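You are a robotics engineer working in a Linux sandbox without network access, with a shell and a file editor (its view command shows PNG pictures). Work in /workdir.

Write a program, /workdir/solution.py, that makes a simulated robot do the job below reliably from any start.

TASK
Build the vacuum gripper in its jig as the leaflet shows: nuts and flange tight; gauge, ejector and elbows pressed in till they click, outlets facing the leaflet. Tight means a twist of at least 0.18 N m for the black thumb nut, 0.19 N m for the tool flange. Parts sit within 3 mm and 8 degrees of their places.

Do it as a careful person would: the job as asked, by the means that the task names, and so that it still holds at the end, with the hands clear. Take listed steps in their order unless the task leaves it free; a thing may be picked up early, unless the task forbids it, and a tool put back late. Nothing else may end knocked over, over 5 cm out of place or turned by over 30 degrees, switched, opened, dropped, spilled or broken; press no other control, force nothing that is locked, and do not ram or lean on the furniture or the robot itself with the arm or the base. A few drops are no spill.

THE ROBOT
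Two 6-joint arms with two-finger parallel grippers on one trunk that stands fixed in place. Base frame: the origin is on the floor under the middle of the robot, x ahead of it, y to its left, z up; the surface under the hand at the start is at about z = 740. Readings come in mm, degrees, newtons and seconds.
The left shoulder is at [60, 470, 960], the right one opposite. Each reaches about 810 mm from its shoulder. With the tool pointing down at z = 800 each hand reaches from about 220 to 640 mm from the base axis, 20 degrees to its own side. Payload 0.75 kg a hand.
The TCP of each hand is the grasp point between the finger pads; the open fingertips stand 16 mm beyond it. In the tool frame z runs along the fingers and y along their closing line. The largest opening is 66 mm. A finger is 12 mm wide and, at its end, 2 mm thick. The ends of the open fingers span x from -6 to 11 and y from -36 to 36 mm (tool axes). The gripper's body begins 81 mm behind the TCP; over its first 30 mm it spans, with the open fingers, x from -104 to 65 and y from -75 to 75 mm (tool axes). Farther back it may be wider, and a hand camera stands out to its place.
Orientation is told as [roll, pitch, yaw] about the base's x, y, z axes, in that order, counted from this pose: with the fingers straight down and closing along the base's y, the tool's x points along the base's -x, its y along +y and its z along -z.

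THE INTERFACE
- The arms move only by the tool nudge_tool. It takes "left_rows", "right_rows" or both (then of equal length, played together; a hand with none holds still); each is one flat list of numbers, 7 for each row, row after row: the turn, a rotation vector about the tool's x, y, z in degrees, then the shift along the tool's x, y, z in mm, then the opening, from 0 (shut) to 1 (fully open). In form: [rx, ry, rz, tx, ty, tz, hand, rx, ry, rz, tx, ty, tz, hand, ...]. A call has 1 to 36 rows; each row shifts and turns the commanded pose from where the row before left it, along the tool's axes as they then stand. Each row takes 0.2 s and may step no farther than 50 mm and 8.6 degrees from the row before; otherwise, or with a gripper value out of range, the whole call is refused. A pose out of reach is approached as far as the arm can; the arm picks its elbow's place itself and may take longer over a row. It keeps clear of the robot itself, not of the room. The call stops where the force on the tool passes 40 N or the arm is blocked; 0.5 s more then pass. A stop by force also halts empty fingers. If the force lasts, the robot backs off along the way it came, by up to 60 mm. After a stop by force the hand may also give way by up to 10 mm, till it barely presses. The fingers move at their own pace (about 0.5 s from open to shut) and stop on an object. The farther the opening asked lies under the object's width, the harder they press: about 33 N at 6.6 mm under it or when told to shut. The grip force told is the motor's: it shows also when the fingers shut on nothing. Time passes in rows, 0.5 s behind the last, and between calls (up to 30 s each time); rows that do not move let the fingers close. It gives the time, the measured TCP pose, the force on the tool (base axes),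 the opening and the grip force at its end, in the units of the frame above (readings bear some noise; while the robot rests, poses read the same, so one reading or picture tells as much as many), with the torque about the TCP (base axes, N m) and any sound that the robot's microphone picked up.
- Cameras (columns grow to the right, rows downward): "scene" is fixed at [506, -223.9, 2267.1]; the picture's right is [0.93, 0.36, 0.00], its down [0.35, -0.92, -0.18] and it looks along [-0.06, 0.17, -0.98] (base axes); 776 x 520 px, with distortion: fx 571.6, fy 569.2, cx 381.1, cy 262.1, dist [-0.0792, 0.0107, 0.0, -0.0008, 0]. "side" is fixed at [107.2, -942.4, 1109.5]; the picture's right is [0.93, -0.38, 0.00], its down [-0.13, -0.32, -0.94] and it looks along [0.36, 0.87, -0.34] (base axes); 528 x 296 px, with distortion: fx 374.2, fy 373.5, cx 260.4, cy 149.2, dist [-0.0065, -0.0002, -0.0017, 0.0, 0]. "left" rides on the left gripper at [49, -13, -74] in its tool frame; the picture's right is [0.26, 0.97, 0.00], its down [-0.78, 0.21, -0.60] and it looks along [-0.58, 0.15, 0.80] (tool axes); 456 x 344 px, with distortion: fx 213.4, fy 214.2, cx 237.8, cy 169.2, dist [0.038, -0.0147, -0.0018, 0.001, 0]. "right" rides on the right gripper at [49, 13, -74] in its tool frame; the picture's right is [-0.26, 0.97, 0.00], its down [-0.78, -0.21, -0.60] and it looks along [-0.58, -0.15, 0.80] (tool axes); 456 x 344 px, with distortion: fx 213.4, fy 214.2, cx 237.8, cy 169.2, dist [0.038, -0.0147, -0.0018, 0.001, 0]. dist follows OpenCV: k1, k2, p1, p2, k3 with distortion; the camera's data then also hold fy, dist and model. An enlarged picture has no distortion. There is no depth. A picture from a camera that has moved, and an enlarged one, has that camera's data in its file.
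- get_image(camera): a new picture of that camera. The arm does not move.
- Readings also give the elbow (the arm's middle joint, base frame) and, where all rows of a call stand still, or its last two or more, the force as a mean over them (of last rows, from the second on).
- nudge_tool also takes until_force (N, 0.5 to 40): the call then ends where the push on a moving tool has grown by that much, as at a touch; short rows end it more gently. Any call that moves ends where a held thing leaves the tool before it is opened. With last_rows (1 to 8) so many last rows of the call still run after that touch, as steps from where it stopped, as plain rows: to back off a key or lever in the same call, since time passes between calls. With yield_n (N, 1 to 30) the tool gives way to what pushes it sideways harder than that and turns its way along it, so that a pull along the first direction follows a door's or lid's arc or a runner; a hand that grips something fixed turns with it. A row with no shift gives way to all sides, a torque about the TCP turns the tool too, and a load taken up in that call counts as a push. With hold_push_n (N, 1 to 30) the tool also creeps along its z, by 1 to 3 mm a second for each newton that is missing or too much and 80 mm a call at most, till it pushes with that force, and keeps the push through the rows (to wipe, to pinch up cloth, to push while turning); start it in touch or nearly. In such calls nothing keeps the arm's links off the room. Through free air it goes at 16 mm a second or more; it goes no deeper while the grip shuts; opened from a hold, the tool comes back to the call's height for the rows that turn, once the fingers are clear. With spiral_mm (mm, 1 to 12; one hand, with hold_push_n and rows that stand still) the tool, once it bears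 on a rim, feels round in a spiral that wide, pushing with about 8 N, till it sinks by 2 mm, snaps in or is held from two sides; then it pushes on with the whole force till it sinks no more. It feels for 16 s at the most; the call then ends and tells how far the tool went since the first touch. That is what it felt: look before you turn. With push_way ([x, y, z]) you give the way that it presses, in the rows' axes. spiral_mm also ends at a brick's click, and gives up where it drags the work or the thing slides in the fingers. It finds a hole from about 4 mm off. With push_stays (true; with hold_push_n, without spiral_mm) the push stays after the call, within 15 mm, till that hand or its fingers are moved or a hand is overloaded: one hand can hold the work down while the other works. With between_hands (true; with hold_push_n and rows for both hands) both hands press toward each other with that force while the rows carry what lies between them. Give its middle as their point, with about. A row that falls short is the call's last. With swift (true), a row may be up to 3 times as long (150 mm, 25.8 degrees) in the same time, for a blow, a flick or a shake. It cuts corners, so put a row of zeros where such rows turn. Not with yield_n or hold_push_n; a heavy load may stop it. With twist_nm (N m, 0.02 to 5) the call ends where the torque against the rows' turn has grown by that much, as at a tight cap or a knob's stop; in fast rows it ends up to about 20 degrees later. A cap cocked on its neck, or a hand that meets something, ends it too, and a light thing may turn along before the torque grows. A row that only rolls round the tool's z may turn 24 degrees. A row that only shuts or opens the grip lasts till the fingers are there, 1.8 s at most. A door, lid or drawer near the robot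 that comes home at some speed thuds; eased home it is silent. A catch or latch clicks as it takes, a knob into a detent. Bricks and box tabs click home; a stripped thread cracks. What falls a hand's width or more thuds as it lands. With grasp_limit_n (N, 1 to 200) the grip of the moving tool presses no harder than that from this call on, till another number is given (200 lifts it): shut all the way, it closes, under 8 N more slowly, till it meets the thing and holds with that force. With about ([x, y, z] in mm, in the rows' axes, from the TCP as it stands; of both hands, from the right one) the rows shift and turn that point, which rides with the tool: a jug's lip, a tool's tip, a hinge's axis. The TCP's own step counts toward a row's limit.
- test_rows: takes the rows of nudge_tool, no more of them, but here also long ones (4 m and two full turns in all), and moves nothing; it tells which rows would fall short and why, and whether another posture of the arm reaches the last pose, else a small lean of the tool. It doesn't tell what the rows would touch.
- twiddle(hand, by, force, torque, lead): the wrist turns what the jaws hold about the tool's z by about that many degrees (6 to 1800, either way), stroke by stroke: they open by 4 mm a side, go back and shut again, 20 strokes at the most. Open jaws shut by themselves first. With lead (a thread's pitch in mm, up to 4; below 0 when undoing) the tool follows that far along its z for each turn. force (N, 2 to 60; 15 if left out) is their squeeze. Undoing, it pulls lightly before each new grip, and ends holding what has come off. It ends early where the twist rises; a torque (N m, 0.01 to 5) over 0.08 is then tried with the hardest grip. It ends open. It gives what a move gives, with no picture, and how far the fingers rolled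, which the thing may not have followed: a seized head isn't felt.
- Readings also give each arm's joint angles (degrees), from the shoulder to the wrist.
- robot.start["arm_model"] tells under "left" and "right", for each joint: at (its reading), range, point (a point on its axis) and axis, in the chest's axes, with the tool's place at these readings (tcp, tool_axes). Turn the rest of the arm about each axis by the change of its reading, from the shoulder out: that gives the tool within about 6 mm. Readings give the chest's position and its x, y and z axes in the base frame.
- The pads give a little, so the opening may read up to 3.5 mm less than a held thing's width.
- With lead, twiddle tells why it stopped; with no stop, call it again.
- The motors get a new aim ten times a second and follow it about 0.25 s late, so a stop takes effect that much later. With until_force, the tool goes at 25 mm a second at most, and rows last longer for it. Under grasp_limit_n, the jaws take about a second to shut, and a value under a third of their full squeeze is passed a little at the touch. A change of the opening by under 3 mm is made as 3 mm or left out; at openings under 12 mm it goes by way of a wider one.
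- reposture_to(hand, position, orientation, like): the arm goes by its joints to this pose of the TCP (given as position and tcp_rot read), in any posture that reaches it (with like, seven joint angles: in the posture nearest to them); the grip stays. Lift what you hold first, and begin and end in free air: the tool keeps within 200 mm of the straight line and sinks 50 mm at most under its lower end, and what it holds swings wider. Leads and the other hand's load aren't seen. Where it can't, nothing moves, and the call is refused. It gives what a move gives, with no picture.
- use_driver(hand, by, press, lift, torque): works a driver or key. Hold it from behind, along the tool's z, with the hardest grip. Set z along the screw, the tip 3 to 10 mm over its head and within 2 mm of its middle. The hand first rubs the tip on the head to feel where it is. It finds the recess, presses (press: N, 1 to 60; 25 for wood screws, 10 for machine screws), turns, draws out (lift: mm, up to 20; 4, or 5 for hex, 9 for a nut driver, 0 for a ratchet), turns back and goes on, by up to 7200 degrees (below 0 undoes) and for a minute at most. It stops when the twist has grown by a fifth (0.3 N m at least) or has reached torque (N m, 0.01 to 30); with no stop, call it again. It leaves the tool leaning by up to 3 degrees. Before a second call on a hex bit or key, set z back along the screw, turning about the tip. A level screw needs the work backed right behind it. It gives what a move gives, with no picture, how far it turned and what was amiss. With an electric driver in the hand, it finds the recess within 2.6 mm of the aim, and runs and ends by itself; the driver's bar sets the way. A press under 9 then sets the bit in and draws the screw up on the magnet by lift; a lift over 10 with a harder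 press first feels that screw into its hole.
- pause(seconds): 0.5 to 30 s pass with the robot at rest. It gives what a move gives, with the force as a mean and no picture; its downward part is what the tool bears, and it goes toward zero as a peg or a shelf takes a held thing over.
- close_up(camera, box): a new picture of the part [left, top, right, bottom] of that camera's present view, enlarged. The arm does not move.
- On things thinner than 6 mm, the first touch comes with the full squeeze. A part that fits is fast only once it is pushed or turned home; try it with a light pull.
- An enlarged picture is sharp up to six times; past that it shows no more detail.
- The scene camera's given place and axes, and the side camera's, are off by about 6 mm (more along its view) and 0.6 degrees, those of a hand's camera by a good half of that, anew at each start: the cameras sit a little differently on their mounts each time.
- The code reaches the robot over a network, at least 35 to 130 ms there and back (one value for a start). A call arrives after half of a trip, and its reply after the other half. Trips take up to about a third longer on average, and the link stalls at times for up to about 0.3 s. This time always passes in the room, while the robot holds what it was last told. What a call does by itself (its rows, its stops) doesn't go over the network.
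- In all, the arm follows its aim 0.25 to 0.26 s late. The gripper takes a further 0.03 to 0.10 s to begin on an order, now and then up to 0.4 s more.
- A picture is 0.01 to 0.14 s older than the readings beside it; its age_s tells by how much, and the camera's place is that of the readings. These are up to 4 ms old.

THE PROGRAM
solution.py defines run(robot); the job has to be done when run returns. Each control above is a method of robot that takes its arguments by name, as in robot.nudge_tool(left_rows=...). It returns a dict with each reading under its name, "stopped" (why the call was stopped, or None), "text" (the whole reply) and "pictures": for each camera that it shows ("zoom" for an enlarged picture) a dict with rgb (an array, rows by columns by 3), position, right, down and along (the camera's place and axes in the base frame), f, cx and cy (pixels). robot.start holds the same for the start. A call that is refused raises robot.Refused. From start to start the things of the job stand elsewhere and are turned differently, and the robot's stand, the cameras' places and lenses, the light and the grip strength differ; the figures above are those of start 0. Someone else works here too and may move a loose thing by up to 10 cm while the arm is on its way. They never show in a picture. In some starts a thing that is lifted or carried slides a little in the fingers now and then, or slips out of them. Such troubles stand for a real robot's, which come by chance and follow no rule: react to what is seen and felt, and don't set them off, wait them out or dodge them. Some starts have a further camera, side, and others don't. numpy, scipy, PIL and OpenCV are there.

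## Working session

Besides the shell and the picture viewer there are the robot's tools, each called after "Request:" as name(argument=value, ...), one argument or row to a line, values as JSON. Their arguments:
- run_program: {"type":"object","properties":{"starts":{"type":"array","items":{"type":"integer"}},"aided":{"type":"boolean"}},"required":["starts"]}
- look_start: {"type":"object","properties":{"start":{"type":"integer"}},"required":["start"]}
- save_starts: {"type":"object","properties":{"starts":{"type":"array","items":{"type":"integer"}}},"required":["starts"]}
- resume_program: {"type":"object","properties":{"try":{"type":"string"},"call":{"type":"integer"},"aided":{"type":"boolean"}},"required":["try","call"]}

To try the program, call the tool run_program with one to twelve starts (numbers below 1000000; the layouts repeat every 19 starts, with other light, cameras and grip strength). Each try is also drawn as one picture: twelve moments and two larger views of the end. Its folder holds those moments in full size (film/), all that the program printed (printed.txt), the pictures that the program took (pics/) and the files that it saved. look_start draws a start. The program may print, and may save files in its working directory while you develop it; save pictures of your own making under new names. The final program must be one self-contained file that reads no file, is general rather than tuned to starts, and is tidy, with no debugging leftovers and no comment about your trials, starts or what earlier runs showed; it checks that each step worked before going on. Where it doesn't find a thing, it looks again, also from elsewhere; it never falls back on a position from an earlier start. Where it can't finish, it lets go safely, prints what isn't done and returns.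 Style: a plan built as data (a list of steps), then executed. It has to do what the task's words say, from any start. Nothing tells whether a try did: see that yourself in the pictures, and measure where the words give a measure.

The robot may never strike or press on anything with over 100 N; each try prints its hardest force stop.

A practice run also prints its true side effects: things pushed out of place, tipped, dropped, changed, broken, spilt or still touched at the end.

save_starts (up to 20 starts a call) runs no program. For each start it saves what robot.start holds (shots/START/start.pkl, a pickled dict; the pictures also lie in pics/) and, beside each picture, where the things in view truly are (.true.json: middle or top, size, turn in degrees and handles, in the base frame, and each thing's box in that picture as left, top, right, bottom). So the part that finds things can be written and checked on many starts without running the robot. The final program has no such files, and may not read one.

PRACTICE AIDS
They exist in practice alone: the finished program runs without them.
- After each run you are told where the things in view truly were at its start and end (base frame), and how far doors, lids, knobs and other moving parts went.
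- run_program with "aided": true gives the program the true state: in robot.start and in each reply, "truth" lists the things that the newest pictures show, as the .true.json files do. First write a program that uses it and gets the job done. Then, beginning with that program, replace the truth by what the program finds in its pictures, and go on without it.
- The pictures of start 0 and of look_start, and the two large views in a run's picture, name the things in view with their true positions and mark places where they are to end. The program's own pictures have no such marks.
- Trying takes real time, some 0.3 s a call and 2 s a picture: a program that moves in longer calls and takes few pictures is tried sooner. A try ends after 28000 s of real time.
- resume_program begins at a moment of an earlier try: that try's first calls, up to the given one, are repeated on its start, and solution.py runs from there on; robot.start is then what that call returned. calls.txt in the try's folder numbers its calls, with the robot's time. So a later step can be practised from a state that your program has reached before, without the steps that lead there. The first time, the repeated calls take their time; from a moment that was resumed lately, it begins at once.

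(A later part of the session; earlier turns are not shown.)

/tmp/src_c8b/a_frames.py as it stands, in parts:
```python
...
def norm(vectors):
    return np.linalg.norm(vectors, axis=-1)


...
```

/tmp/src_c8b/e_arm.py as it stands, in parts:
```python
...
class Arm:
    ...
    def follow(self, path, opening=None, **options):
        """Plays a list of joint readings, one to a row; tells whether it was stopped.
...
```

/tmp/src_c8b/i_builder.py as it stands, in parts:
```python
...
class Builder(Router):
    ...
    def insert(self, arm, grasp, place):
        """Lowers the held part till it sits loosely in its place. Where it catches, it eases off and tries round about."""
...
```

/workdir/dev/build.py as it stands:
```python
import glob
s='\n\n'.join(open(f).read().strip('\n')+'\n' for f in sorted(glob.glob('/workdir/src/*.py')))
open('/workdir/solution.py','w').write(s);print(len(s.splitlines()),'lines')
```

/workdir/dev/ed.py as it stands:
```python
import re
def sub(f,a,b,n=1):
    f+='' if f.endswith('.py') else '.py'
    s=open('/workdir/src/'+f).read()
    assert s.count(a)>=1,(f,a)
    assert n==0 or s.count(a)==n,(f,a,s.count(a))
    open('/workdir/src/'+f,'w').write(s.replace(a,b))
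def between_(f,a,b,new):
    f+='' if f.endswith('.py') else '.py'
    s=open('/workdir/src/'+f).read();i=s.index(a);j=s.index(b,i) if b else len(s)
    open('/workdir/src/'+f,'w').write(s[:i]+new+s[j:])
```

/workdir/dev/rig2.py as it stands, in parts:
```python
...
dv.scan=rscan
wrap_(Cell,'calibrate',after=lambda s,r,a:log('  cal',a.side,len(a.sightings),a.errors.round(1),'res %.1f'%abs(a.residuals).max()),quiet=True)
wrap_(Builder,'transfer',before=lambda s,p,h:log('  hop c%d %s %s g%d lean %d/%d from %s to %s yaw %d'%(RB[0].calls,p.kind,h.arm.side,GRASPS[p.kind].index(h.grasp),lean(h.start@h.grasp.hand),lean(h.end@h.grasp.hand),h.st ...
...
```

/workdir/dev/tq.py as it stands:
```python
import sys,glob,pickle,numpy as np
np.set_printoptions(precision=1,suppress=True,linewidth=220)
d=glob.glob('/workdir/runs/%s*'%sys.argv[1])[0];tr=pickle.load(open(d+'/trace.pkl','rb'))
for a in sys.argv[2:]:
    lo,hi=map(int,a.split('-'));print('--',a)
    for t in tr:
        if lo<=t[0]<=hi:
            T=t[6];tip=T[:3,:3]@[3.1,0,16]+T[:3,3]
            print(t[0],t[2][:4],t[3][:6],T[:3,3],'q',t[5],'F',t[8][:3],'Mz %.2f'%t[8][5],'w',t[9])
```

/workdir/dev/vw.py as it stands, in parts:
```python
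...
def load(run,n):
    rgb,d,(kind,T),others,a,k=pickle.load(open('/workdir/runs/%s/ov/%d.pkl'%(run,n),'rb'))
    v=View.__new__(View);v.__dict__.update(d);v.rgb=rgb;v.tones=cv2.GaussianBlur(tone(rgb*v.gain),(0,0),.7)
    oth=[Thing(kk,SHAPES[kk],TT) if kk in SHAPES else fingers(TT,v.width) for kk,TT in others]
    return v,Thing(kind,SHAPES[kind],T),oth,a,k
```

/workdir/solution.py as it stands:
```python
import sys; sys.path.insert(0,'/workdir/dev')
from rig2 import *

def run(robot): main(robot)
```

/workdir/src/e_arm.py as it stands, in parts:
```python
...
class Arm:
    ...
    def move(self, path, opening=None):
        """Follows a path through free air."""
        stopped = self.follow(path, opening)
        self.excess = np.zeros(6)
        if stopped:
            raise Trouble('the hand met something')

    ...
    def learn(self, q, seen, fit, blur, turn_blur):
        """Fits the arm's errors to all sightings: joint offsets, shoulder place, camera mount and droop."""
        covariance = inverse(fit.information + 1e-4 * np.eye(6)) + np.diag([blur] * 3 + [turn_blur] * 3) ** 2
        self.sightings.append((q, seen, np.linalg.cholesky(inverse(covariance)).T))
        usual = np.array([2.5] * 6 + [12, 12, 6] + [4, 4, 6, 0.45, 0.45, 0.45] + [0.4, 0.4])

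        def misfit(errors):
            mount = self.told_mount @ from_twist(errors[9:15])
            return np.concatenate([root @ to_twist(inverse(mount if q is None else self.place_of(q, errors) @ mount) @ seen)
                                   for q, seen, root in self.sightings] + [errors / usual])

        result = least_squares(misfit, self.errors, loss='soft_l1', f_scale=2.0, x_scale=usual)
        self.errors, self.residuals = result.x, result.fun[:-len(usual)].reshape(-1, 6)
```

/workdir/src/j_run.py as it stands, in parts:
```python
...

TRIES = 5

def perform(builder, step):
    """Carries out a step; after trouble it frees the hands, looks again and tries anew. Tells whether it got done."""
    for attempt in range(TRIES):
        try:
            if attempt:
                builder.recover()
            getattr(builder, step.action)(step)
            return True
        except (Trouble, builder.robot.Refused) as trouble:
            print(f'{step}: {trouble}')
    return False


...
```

```bash
cd /workdir; for r in 037_start139 036_start120 036_start121 036_start124; do echo == $r; grep -n -B8 -A1 "bar at +0 mm: the hand met" runs/$r/out.txt | cut -c1-210; done
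```

```text
== 037_start139
111-  hop c510 bar left g43 lean 25/25 from [606.  66.  -0.] to [491.  10.  68.] yaw 0
112-    #51 measure bar 0.88 n218 [ 1.4 -0.9 -0.   0.   0.1 -0. ]
113-    lower c520 n6 reach_for left -1.7 [ 0.3  1.5  1.7  0.   0.3 -0.3] F[ 6.7 -3.3  3.3] M[ 0.02  0.14 -0.04] w55.8
114-    #52 inspect bar 0.72 n201 [ 0.   0.3 -1.  -0.3 -4.  -0.1]
115-    #53 inspect bar 0.72 n201 [ 0.1  0.3 -1.1 -0.4 -4.4 -0.1]
116-    #54 inspect bar 0.73 n201 [ 0.  -0.  -0.  -0.  -0.2  0. ]
117-    held [ 1.  -1.2 -2.1 -0.4 -4.2 -0.3] w41.0
118-    [527 nudge_tool] stopped in row 4 (left hand): the force on the tool passed its limit at 40 N (the readings are from after the stop); the commanded pose is now the measured one
119:!!! place the bar at +0 mm: the hand met something ['bring', 'travel', 'move'] call 527
120-    lower c549 n18 set_down left 6.1 [-1.9  1.  -6.1  0.   0.6  0.3] F[-1.7  3.1  6.6] M[-0.28  0.01 -0.1 ] w41.0
== 036_start120
117-  hop c512 bar left g43 lean 25/25 from [588.  52.  -0.] to [473.  -3.  68.] yaw 0
118-    #57 measure bar 0.89 n200 [ 1.3  0.9  0.1  0.1  0.  -0.1]
119-    lower c522 n6 reach_for left -0.4 [ 0.6  0.2  0.4  0.1 -0.1 -0. ] F[-4.8  2.6  2.9] M[0.   0.02 0.08] w55.8
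120-    #58 inspect bar 0.69 n263 [-0.  -0.  -1.6 -0.9 -3.3 -0.9]
121-    #59 inspect bar 0.68 n263 [ 0.1 -0.2 -1.8 -1.  -3.9 -0.9]
122-    #60 inspect bar 0.69 n263 [ 0.   0.   0.   0.  -0.3 -0. ]
123-    held [ 0.5 -0.2 -1.4 -0.7 -3.3 -1. ] w40.9
124-    [526 nudge_tool] stopped in row 3 (left hand): the force on the tool passed its limit at 40 N (the readings are from after the stop); the commanded pose is now the measured one
125:!!! place the bar at +0 mm: the hand met something ['bring', 'travel', 'move'] call 526
126-    [529 nudge_tool] stopped in row 3 (left hand): the force on the tool passed its limit at 40 N (the readings are from after the stop); the commanded pose is now the measured one
127:!!! place the bar at +0 mm: the hand met something ['put_away', 'travel', 'move'] call 529
128-    [532 nudge_tool] stopped in row 3 (left hand): the force on the tool passed its limit at 40 N (the readings are from after the stop); the commanded pose is now the measured one
129:!!! place the bar at +0 mm: the hand met something ['put_away', 'travel', 'move'] call 532
130-    lower c555 n19 set_down left 6.6 [-0.  -0.1 -6.6 -0.2  0.3 -0.1] F[-4.   2.  14.3] M[ 0.01 -0.04  0.17] w40.7
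== 036_start121
117-    #58 examine spring 0.75 n139 [-0.7 -0.2  3.4 -0.3 -0.3  0. ]
118-STEP 10 place the bar at +0 mm  call 487 t 566 real 550 cpu 35
119-  hop c487 bar left g20 lean 25/25 from [571.  49.   0.] to [413.  54.  68.] yaw 0
120-    #59 measure bar 1.00 n239 [ 0.4  0.2 -0.   0.  -0.   0.1]
121-    lower c504 n8 reach_for left -1.2 [ 0.5  0.7  1.2 -0.1  0.2 -0.2] F[-8.1  5.   1.9] M[0.04 0.   0.05] w55.5
122-    #60 inspect bar 0.98 n169 [ 0.6 -0.3 -2.4 -0.6 -6.  -0.3]
123-    held [ 1.7  0.1 -1.7 -0.8 -6.2 -0.4] w40.4
124-    [508 nudge_tool] stopped in row 5 (left hand): the force on the tool passed its limit at 40 N (the readings are from after the stop); the commanded pose is now the measured one
125:!!! place the bar at +0 mm: the hand met something ['bring', 'travel', 'move'] call 508
126-    lower c538 n27 set_down left 6.3 [-1.   1.  -6.3  1.1 -0.2  0.2] F[-1.7  1.5  5.7] M[-0.02  0.32 -0.09] w40.1
== 036_start124
123-    #60 examine spring 0.81 n192 [-0.8  0.3  1.  -0.5 -1.6  0. ]
124-STEP 10 place the bar at +0 mm  call 521 t 633 real 607 cpu 39
125-  hop c521 bar right g3 lean 22/22 from [502.  40.   0.] to [378.  14.  68.] yaw 0
126-    #61 measure bar 1.00 n220 [-0.  -0.7  0.2 -0.2  0.1 -0.1]
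127-    lower c536 n6 reach_for left -1.4 [1.5 1.  1.4 0.4 0.  0. ] F[-8.8 -8.4  2.3] M[ 0.   -0.01 -0.07] w54.1
128-    #62 inspect bar 0.96 n266 [-0.   0.8 -0.3  0.7 -0.  -0.2]
129-    held [-0.4  0.5  1.   0.7  0.5  0.1] w39.8
130-    [541 nudge_tool] stopped in row 3 (right hand): the force on the tool passed its limit at 40 N (the readings are from after the stop); the commanded pose is now the measured one
131:!!! place the bar at +0 mm: the hand met something ['bring', 'travel', 'move'] call 541
132-    lower c572 n28 set_down left 5.2 [-0.6 -1.3 -5.2  0.3  0.   0.2] F[-8.8 -9.5  6.7] M[ 0.29  0.14 -0.09] w39.8
```

```bash
cd /workdir; python3 dev/tq.py 037_start139 520-532; python3 dev/tq.py 036_start120 522-534;  python3 dev/tq.py 036_start124 537-544; sed -n 120,135p runs/037_start139/out.txt | cut -c1-200
python3 - <<'E'
import pickle,glob,numpy as np
np.set_printoptions(precision=0,suppress=True,linewidth=200)
for d in sorted(glob.glob('runs/037_start*')):
    tr=pickle.load(open(d+'/trace.pkl','rb'))
    L=[l for l in open(d+'/out.txt') if l.startswith('STEP 10') or l.startswith('STEP 11')]
    a,b=[int(l.split('call')[1].split()[0]) for l in L]
    print(d,[(int(t[5][2]),int(np.linalg.norm(t[8][:3]))) for t in tr if a<t[0]<b and t[7] is not None and t[3] in('move',)])
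E
```

```text
-- 520-532
520 foll lower [604.   65.7  23.5] q [-35.9  76.   31.  -13.4  48.2  64.7] F [ 6.7 -3.3  3.3] Mz -0.04 w 55.8
521 foll settle [602.4  67.4  23.8] q [-35.9  75.9  31.  -13.1  49.   64.8] F [-2.3  1.5 -3.7] Mz 0.02 w 55.8
522 foll settle [604.9  65.8  26.8] q [-35.8  75.9  30.6 -13.3  48.7  65.1] F [ 8.4 -6.6 -3.7] Mz 0.05 w 55.8
523 foll settle [605.2  67.5  26.2] q [-35.6  75.9  30.8 -13.5  48.8  65.1] F [ 15.7 -11.3  -3.6] Mz -0.03 w 55.8
524 foll grip [604.7  68.6  26.4] q [-35.6  75.8  30.8 -13.5  49.2  64.8] F [ 3.1 -3.3  0.4] Mz 0.13 w 41.7
525 foll move [600.6  72.1  49.3] q [-35.6  73.4  30.7 -12.7  53.2  63.7] F [ 1.2 -1.4 -9.8] Mz -0.07 w 41.0
527 foll move [591.6  79.1  47. ] q [-35.5  72.3  32.8 -12.3  54.8  63.3] F [-15.3  10.7  -2.5] Mz 0.01 w 41.0
528 rela free_h [596.8  80.8  48.3] q [-35.2  72.4  32.5 -12.3  54.2  63.3] F [ 8.4 -5.7 -6.3] Mz 0.05 w 41.0
529 foll move [594.2  83.4  69.8] q [-35.1  70.4  32.  -11.7  57.7  62.4] F [  1.   -0.5 -11.5] Mz -0.07 w 41.0
530 foll move [496.6 276.5 244.8] q [-33.6  26.2  75.1  17.5  69.5 -44.9] F [11.5 -7.  -4.4] Mz -0.06 w 41.0
531 foll move [485.1 313.1  62.1] q [-33.4  39.9  94.1  32.7  44.3 -82.8] F [ 0.2 -1.9 -0.7] Mz -0.03 w 41.0
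532 foll lower [483.6 313.4  57.9] q [-33.2  40.4  94.1  32.   44.1 -82.4] F [-2.7  2.2 -2.5] Mz 0.08 w 41.0
-- 522-534
522 foll lower [586.1  55.1  25. ] q [-35.7  75.9  30.9 -13.8  48.9  65.3] F [-4.8  2.6  2.9] Mz 0.08 w 55.8
523 foll grip [587.   55.3  25.3] q [-35.6  75.9  30.8 -13.6  48.9  65.1] F [-3.1  3.6  4.8] Mz 0.06 w 41.9
524 foll move [581.3  59.1  45.4] q [-35.7  73.8  30.6 -12.8  53.3  64. ] F [ 1.2 -0.8 -9.5] Mz -0.04 w 40.9
526 foll move [572.9  65.6  39.3] q [-35.7  73.6  31.6 -12.2  55.3  63.3] F [-14.9   9.6  -1.3] Mz 0.10 w 40.9
527 rela free_h [578.7  66.7  44.4] q [-35.2  73.6  30.8 -12.6  55.3  63.5] F [ 3.4 -2.8 -5.3] Mz 0.07 w 40.9
528 foll move [576.   69.2  63.7] q [-35.2  71.5  31.  -12.1  57.9  62.9] F [ 5.  -4.7 -9.9] Mz -0.05 w 40.9
529 foll move [566.3  76.2  68.4] q [-35.2  69.8  32.8 -11.7  60.3  61.8] F [-14.   10.4  -1.6] Mz 0.07 w 40.9
530 rela free_h [569.2  77.9  61.9] q [-34.9  70.7  32.5 -11.8  59.8  62.3] F [-10.2   6.2  -2.5] Mz -0.02 w 40.9
531 foll move [566.3  80.1  73.2] q [-34.9  70.3  30.8 -11.4  63.4  61.6] F [ 4.6 -3.4 -9.7] Mz -0.05 w 40.9
532 foll move [557.4  87.8  76.6] q [-34.9  68.9  32.5 -11.   65.6  60.8] F [-9.9  7.3 -4.5] Mz 0.08 w 40.9
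533 rela free_h [560.1  90.1  72.1] q [-34.5  69.7  31.8 -11.   65.8  61.3] F [-17.   12.1  -3.2] Mz 0.10 w 40.9
534 foll move [557.4  91.8  84.3] q [-34.5  69.2  30.2 -11.   69.   60.7] F [ 1.6 -1.  -9.9] Mz -0.07 w 40.9
-- 537-544
537 foll settle [500.4  36.8  21.9] q [ 46.3  75.9  30.6  12.   52.4 -32.1] F [-2.3 -3.8  1.5] Mz 0.08 w 54.1
538 foll grip [501.1  37.2  22. ] q [ 46.3  75.9  30.6  12.   52.1 -32. ] F [ 0.5 -0.4  0.7] Mz 0.17 w 39.8
539 foll move [495.6  31.9  42.7] q [ 46.3  73.5  30.8  11.4  56.5 -31.1] F [ 1.3 -0.2 -9.9] Mz 0.05 w 39.8
541 foll move [487.   22.9  36.8] q [ 46.3  72.6  33.4  11.2  57.5 -30.8] F [-5.9 -4.9 -2.8] Mz -0.09 w 39.8
542 rela free_h [490.   22.8  39.9] q [ 46.1  72.6  32.7  11.3  57.8 -30.8] F [-3.6 -3.1 -4.3] Mz 0.10 w 39.8
543 foll move [488.4  21.3  60. ] q [ 46.1  71.1  31.6  10.9  61.2 -30.2] F [  0.4   1.8 -10.1] Mz 0.06 w 39.8
544 foll move [490.6  -4.   56.4] q [ 42.7  64.8  46.   18.3  52.  -53.7] F [13.2 13.7 -9.7] Mz -0.05 w 39.8
    lower c549 n18 set_down left 6.1 [-1.9  1.  -6.1  0.   0.6  0.3] F[-1.7  3.1  6.6] M[-0.28  0.01 -0.1 ] w41.0
  survey c566 jig(491,10) hol(516,-333) bar(487,314) lea(782,50) gau(740,-442) eje(360,-203/89) fla(504,-488) elb(318,-152/90) elb(372,-85/89) nut(312,-298) nut(414,-470) nut(403,-374) nut(714,-364)
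  hop c566 bar left g4 lean 22/22 from [487. 314.  -0.] to [491.  10.  68.] yaw 0
    #55 measure bar 0.97 n236 [ 0.4 -0.   1.3 -0.1  0.1 -0.2]
    lower c579 n7 reach_for left 0.3 [ 1.2  0.1 -0.3  0.2 -0.4  0.1] F[-0.8  0.5  3.4] M[0.08 0.06 0.  ] w53.8
    #56 inspect bar 0.89 n175 [ 0.6  0.3 -0.6  0.2 -0.4  0.1]
    held [ 0.  -1.5 -0.6 -0.5  0.1  0.1] w39.8
    #57 inspect bar 1.00 n174 [ 0.   0.  -0.1  0.  -0.2  0. ]
    held [ 0.1 -1.5 -0.6 -0.5 -0.2  0.2] w39.8
    #58 locate work 1.00 n8 [ 0.1 -0.9 -0.3 -0.1  0.  -0.1]
    lower c619 n22 insert left 3.9 [-1.6  1.8 -3.9  0.4  0.3  0. ] F[1.7 0.8 8.7] M[0.43 0.34 0.03] w39.8
    #59 locate work 0.72 n40 [ 1.  -0.7  0.5  0.2  0.5  0. ]
    #60 examine bar 1.00 n225 [ 0.2 -0.4  0.5 -0.3  0.5 -0.3]
STEP 11 place the nut at -45 mm  call 624 t 771 real 647 cpu 45
  hop c624 nut right g1 lean 12/12 from [ 415. -470.    0.] to [491. -35.  97.] yaw 45
    #61 measure nut 0.85 n248 [-2.3 -4.2  1.  -0.1  0.1  0. ]
runs/037_start133 [(32, 11), (67, 1), (68, 0), (69, 8), (70, 10)]
runs/037_start135 [(38, 10), (74, 1), (74, 6)]
runs/037_start136 [(32, 10), (76, 0), (77, 1)]
runs/037_start138 [(61, 10), (67, 13), (84, 1), (82, 9), (82, 10), (81, 9)]
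runs/037_start139 [(30, 9), (32, 18), (31, 11), (75, 14), (94, 2), (100, 12), (63, 14), (38, 17), (40, 4)]
runs/037_start140 [(29, 16), (71, 1), (71, 10), (72, 8)]
runs/037_start141 [(83, 9), (56, 13), (55, 0), (56, 0), (58, 7)]
runs/037_start142 [(34, 13), (50, 13), (41, 11), (38, 2), (42, 2), (42, 9)]
runs/037_start144 [(35, 20), (34, 17), (34, 13), (78, 12), (41, 17), (43, 20)]
runs/037_start146 [(37, 16), (53, 13), (30, 19), (28, 22), (23, 21), (21, 22)]
runs/037_start148 [(33, 19), (52, 13), (41, 3), (44, 12), (52, 1), (53, 1)]
runs/037_start149 [(37, 9), (29, 8), (40, 3), (40, 12)]
```

```bash
cd /workdir; cp -r src /tmp/src_c9a; python3 - <<'E'
import sys; sys.path.insert(0,'dev')
from ed import *
sub('e_arm','''        """Follows a path through free air."""
        stopped = self.follow(path, opening)
''','''        """Follows a path through free air. A stretched elbow is bent slowly, as its friction reads as a large force."""
        pairs = zip([self.q] + path, path)
        path = [q for a, b in pairs for q in np.linspace(a, b, int(abs(b[2] - a[2]) / max(a[2] / 31, 0.9) ** 3) + 2)[1:]]
        stopped = self.follow(path, opening)
''')
sub('e_arm','''        result = least_squares(misfit, self.errors, loss='soft_l1', f_scale=2.0, x_scale=usual)
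        self.errors, self.residuals = result.x, result.fun[:-len(usual)].reshape(-1, 6)''','''        self.errors = least_squares(misfit, self.errors, loss='soft_l1', f_scale=2.0, x_scale=usual).x''')
sub('j_run','TRIES = 5','TRIES = 8')
sub('j_run','except (Trouble, builder.robot.Refused) as trouble:','except (Trouble, builder.robot.Refused, ValueError, LookupError, cv2.error) as trouble:')
E
sed -i "s/,'res %.1f'%abs(a.residuals).max())/)/" dev/rig2.py; grep -n residuals dev/*.py | head; grep -n "\.move(" src/*.py; cat dev/dry.py | head -90
```

```text
src/e_arm.py:275:        self.move([q for a, b in legs for q in self.spaced(a, b, 32.0 if min(a[2], b[2]) > 40 else 15.0)], opening)
src/e_arm.py:284:            self.move([q for a, b in zip(way, way[1:]) for q in self.spaced(a, b, 38.0)])
src/e_arm.py:288:            self.move(self.spaced(self.q, self.tucked(10 * self.sign), 42.0))
src/i_builder.py:46:        arm.move(arm.straight(over))
src/i_builder.py:63:        arm.move(arm.straight(arm.hand @ shift(z=-HOVER)))
src/i_builder.py:72:        arm.move(arm.straight(over))
src/i_builder.py:101:            arm.move(arm.straight(shift(z=5) @ arm.hand, 6))
src/i_builder.py:103:        arm.move(arm.straight(shift(z=seat.entry - left) @ arm.hand, 6))
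src/i_builder.py:112:            arm.move(arm.straight(shift(z=40) @ arm.hand))
src/i_builder.py:122:        arm.move(arm.straight(shift(z=4) @ arm.hand))
src/i_builder.py:123:        arm.move(arm.straight(way @ arm.hand))
src/i_builder.py:138:        arm.move(arm.straight(shift(z=30) @ arm.hand))
src/i_builder.py:367:        arm.move(arm.straight(self.hand_at(self.yaw, 12)))
src/i_builder.py:374:                return arm.move(arm.straight(arm.hand @ shift(z=-30)))
import sys,os;sys.path.insert(0,'/workdir/dev')
os.environ['OMP_NUM_THREADS']=os.environ['OPENBLAS_NUM_THREADS']='1'
import dv,traceback
from off import *
W=pickle.load(open('/workdir/dev/worlds3.pkl','rb'))
SEED=int(os.environ.get('SEED',0))
class Fake:
    def __init__(s):
        s.start=pickle.load(open('/workdir/shots/0/start.pkl','rb'));s.calls=0;s.rows=0
        s.arms={k:Arm(s,k) for k in('left','right')};s.q={k:a.q for k,a in s.arms.items()};s.cmd={k:forward(a.q-SAG) for k,a in s.arms.items()};s.w={'left':66,'right':66};s.hold=0
    def nudge_tool(s,**k):
        s.calls+=1;r=dict(s.start);r['stopped']=None;r['text']='heard: snap'
        for side,a in s.arms.items():
            rows=np.reshape(k.get(side+'_rows',[]),(-1,7));s.rows+=len(rows)
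            assert len(rows)<=36,len(rows)
            for row in rows:
                s.cmd[side]=s.cmd[side]@from_twist(np.r_[row[3:6],row[:3]]);c=backward(s.cmd[side])+SAG
                if c[2]<0: print('   !! OUT OF REACH');continue
                s.q[side]=np.clip(s.q[side],c-PLAY,c+PLAY);s.w[side]=row[6]*66 or s.hold
            T=forward(s.q[side])@inverse(DOWN);r[side+'_position']=T[:3,3]+BENCH+a.shoulder;r[side+'_tcp_rot']=Rotation.from_matrix(T[:3,:3]).as_euler('xyz',degrees=True);r[side+'_width']=s.w[side]
        return r
def lean(h): return round(180-tilt(h))
class Dry(Builder):
    def measure(s,*a): pass
    def inspect(s,*a): pass
    def locate(s,arm,g): return g
    def confirm(s,*a): return 0
    def reach_for(s,part,hop,search):
        s.robot.hold=hop.grasp.width-1.4;s.note.append('%s%d%s'%(hop.arm.side[0].upper(),lean(hop.start@hop.grasp.hand),'t' if part.kind=='bar' and hop.grasp.width>41 else ''));super().reach_for(part,hop,search)
    def route(s,*a,**k):
        r=super().route(*a,**k);s.cost=r[0];return r
    def transfer(s,part,hop):
        s.note.append('[%s %.1f'%(part.kind[:2] if s.step.action=='make_room' or part.kind!=s.step.kind else '',s.cost));s.hops+=1;r=super().transfer(part,hop)
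        s.note.append(('' if hop.last else '>%d,%d%s'%(*hop.end[:2,3],'P' if hop.end[2,3]>60 else ''))+']');return r
    def pull(s,bar,hop): s.note.append(' pull%d'%(hop.end-hop.start)[1,3]);super().pull(bar,hop)
def srun(s,first,last): B.note.append('%s%d/%d'%(s.arm.side[0].upper(),lean(s.grasp.hand),first-last))
dv.Screwing.run=srun
for L in [int(a) for a in sys.argv[1:]]:
    t0=time.time();rb=Fake();B=Dry(rb);B.things=[Thing(k,SHAPES[k],T) for k,T in W[L][0]];B.jig=B.things[0];B.near_edge=W[L][1];B.hops=0;out=[]
    rnd=np.random.default_rng(SEED*100+L)
    if SEED:
        for a in B.arms: a.errors[:9]=rnd.normal(0,[.9,.5,.5,2.8,2.3,2.6,2,2,2])
        for t in B.things[3:]: t.T=shift(*rnd.normal(0,1,2))@t.T
    B.use(None)
    for step in PLAN[1:]:
        B.note=[];B.step=step;t1=time.time()
        try: getattr(B,step.action)(step)
        except Trouble as e:
            print(L,'TROUBLE',step,e,''.join(B.note),traceback.extract_tb(e.__traceback__)[-2].name);
            r_=B.robot;B.robot=None;B.__class__=Builder
            for a in B.arms: a.robot=None
            pickle.dump((B,step),open('/tmp/tr_%d_%d_%d.pkl'%(SEED,L,PLAN.index(step)),'wb'));B.robot=r_;B.__class__=Dry
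            for a in B.arms: a.robot=r_
            for a in B.arms:
                if a.load: B.things.append(a.load);a.load=None
            if step.action=='place':
                p=B.loose(step.kind)[0];p.T=B.goal(step);B.placed[step]=p
        out.append((step.kind[:2] if step.action=='place' else step.action[0]+':')+''.join(B.note).replace('[ ','[')+('(%ds)'%(time.time()-t1) if time.time()-t1>15 else ''))
    if os.environ.get('SHORT'): out=[o for o in out if o[:2] not in('pl','sp','nu','t:','p:')]
    print(L,'hops',B.hops,'calls',rb.calls,'cpu %.0f'%(time.time()-t0),' '.join(out),flush=True)
```

```bash
cd /workdir; (SEED=3 SHORT=1 timeout 500 python3 dev/dry.py 6 10 > /tmp/d1.txt 2>&1 &); SEED=4 SHORT=1 timeout 500 python3 dev/dry.py 0 13 2>&1 | cut -c1-300; sleep 20; cut -c1-300 /tmp/d1.txt; python3 dev/build.py; python3 -m pyflakes solution.py 2>&1 | head; python3 -c "
import time;t=time.time()
import solution;print('import',time.time()-t)"
```

```text
0 hops 20 calls 736 cpu 27 m: ba[0.5L22] fl[0.1L12] ga[2.0R45] ej[5.6R12>601,-303][1.9R34] el[1.9L34] el[6.9R34>419,-126P][0.1R0] s:
13 hops 26 calls 912 cpu 25 m:[el 12.1R8>349,-341] ba pull249L12t[1.8L33] fl[0.6R33] ga[2.2R45] ej[10.6R12>338,11][7.1R42>519,-177P][0.2R12] el[5.1R0>377,8][1.8L34] el[6.7R34>519,-177P][0.3R0] s:
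6 hops 23 calls 838 cpu 28 m: ba pull99L12[0.4L22] fl[0.2R22] ga[1.1R33] ej[8.2R34>469,-177P][0.1R0] el[5.1R0>338,16][1.8L34] el[9.7R0>342,-102][6.4R34>469,-177P][0.1R12] s:
1990 lines
python3.13: No module named pyflakes
import 1.2762794494628906
```

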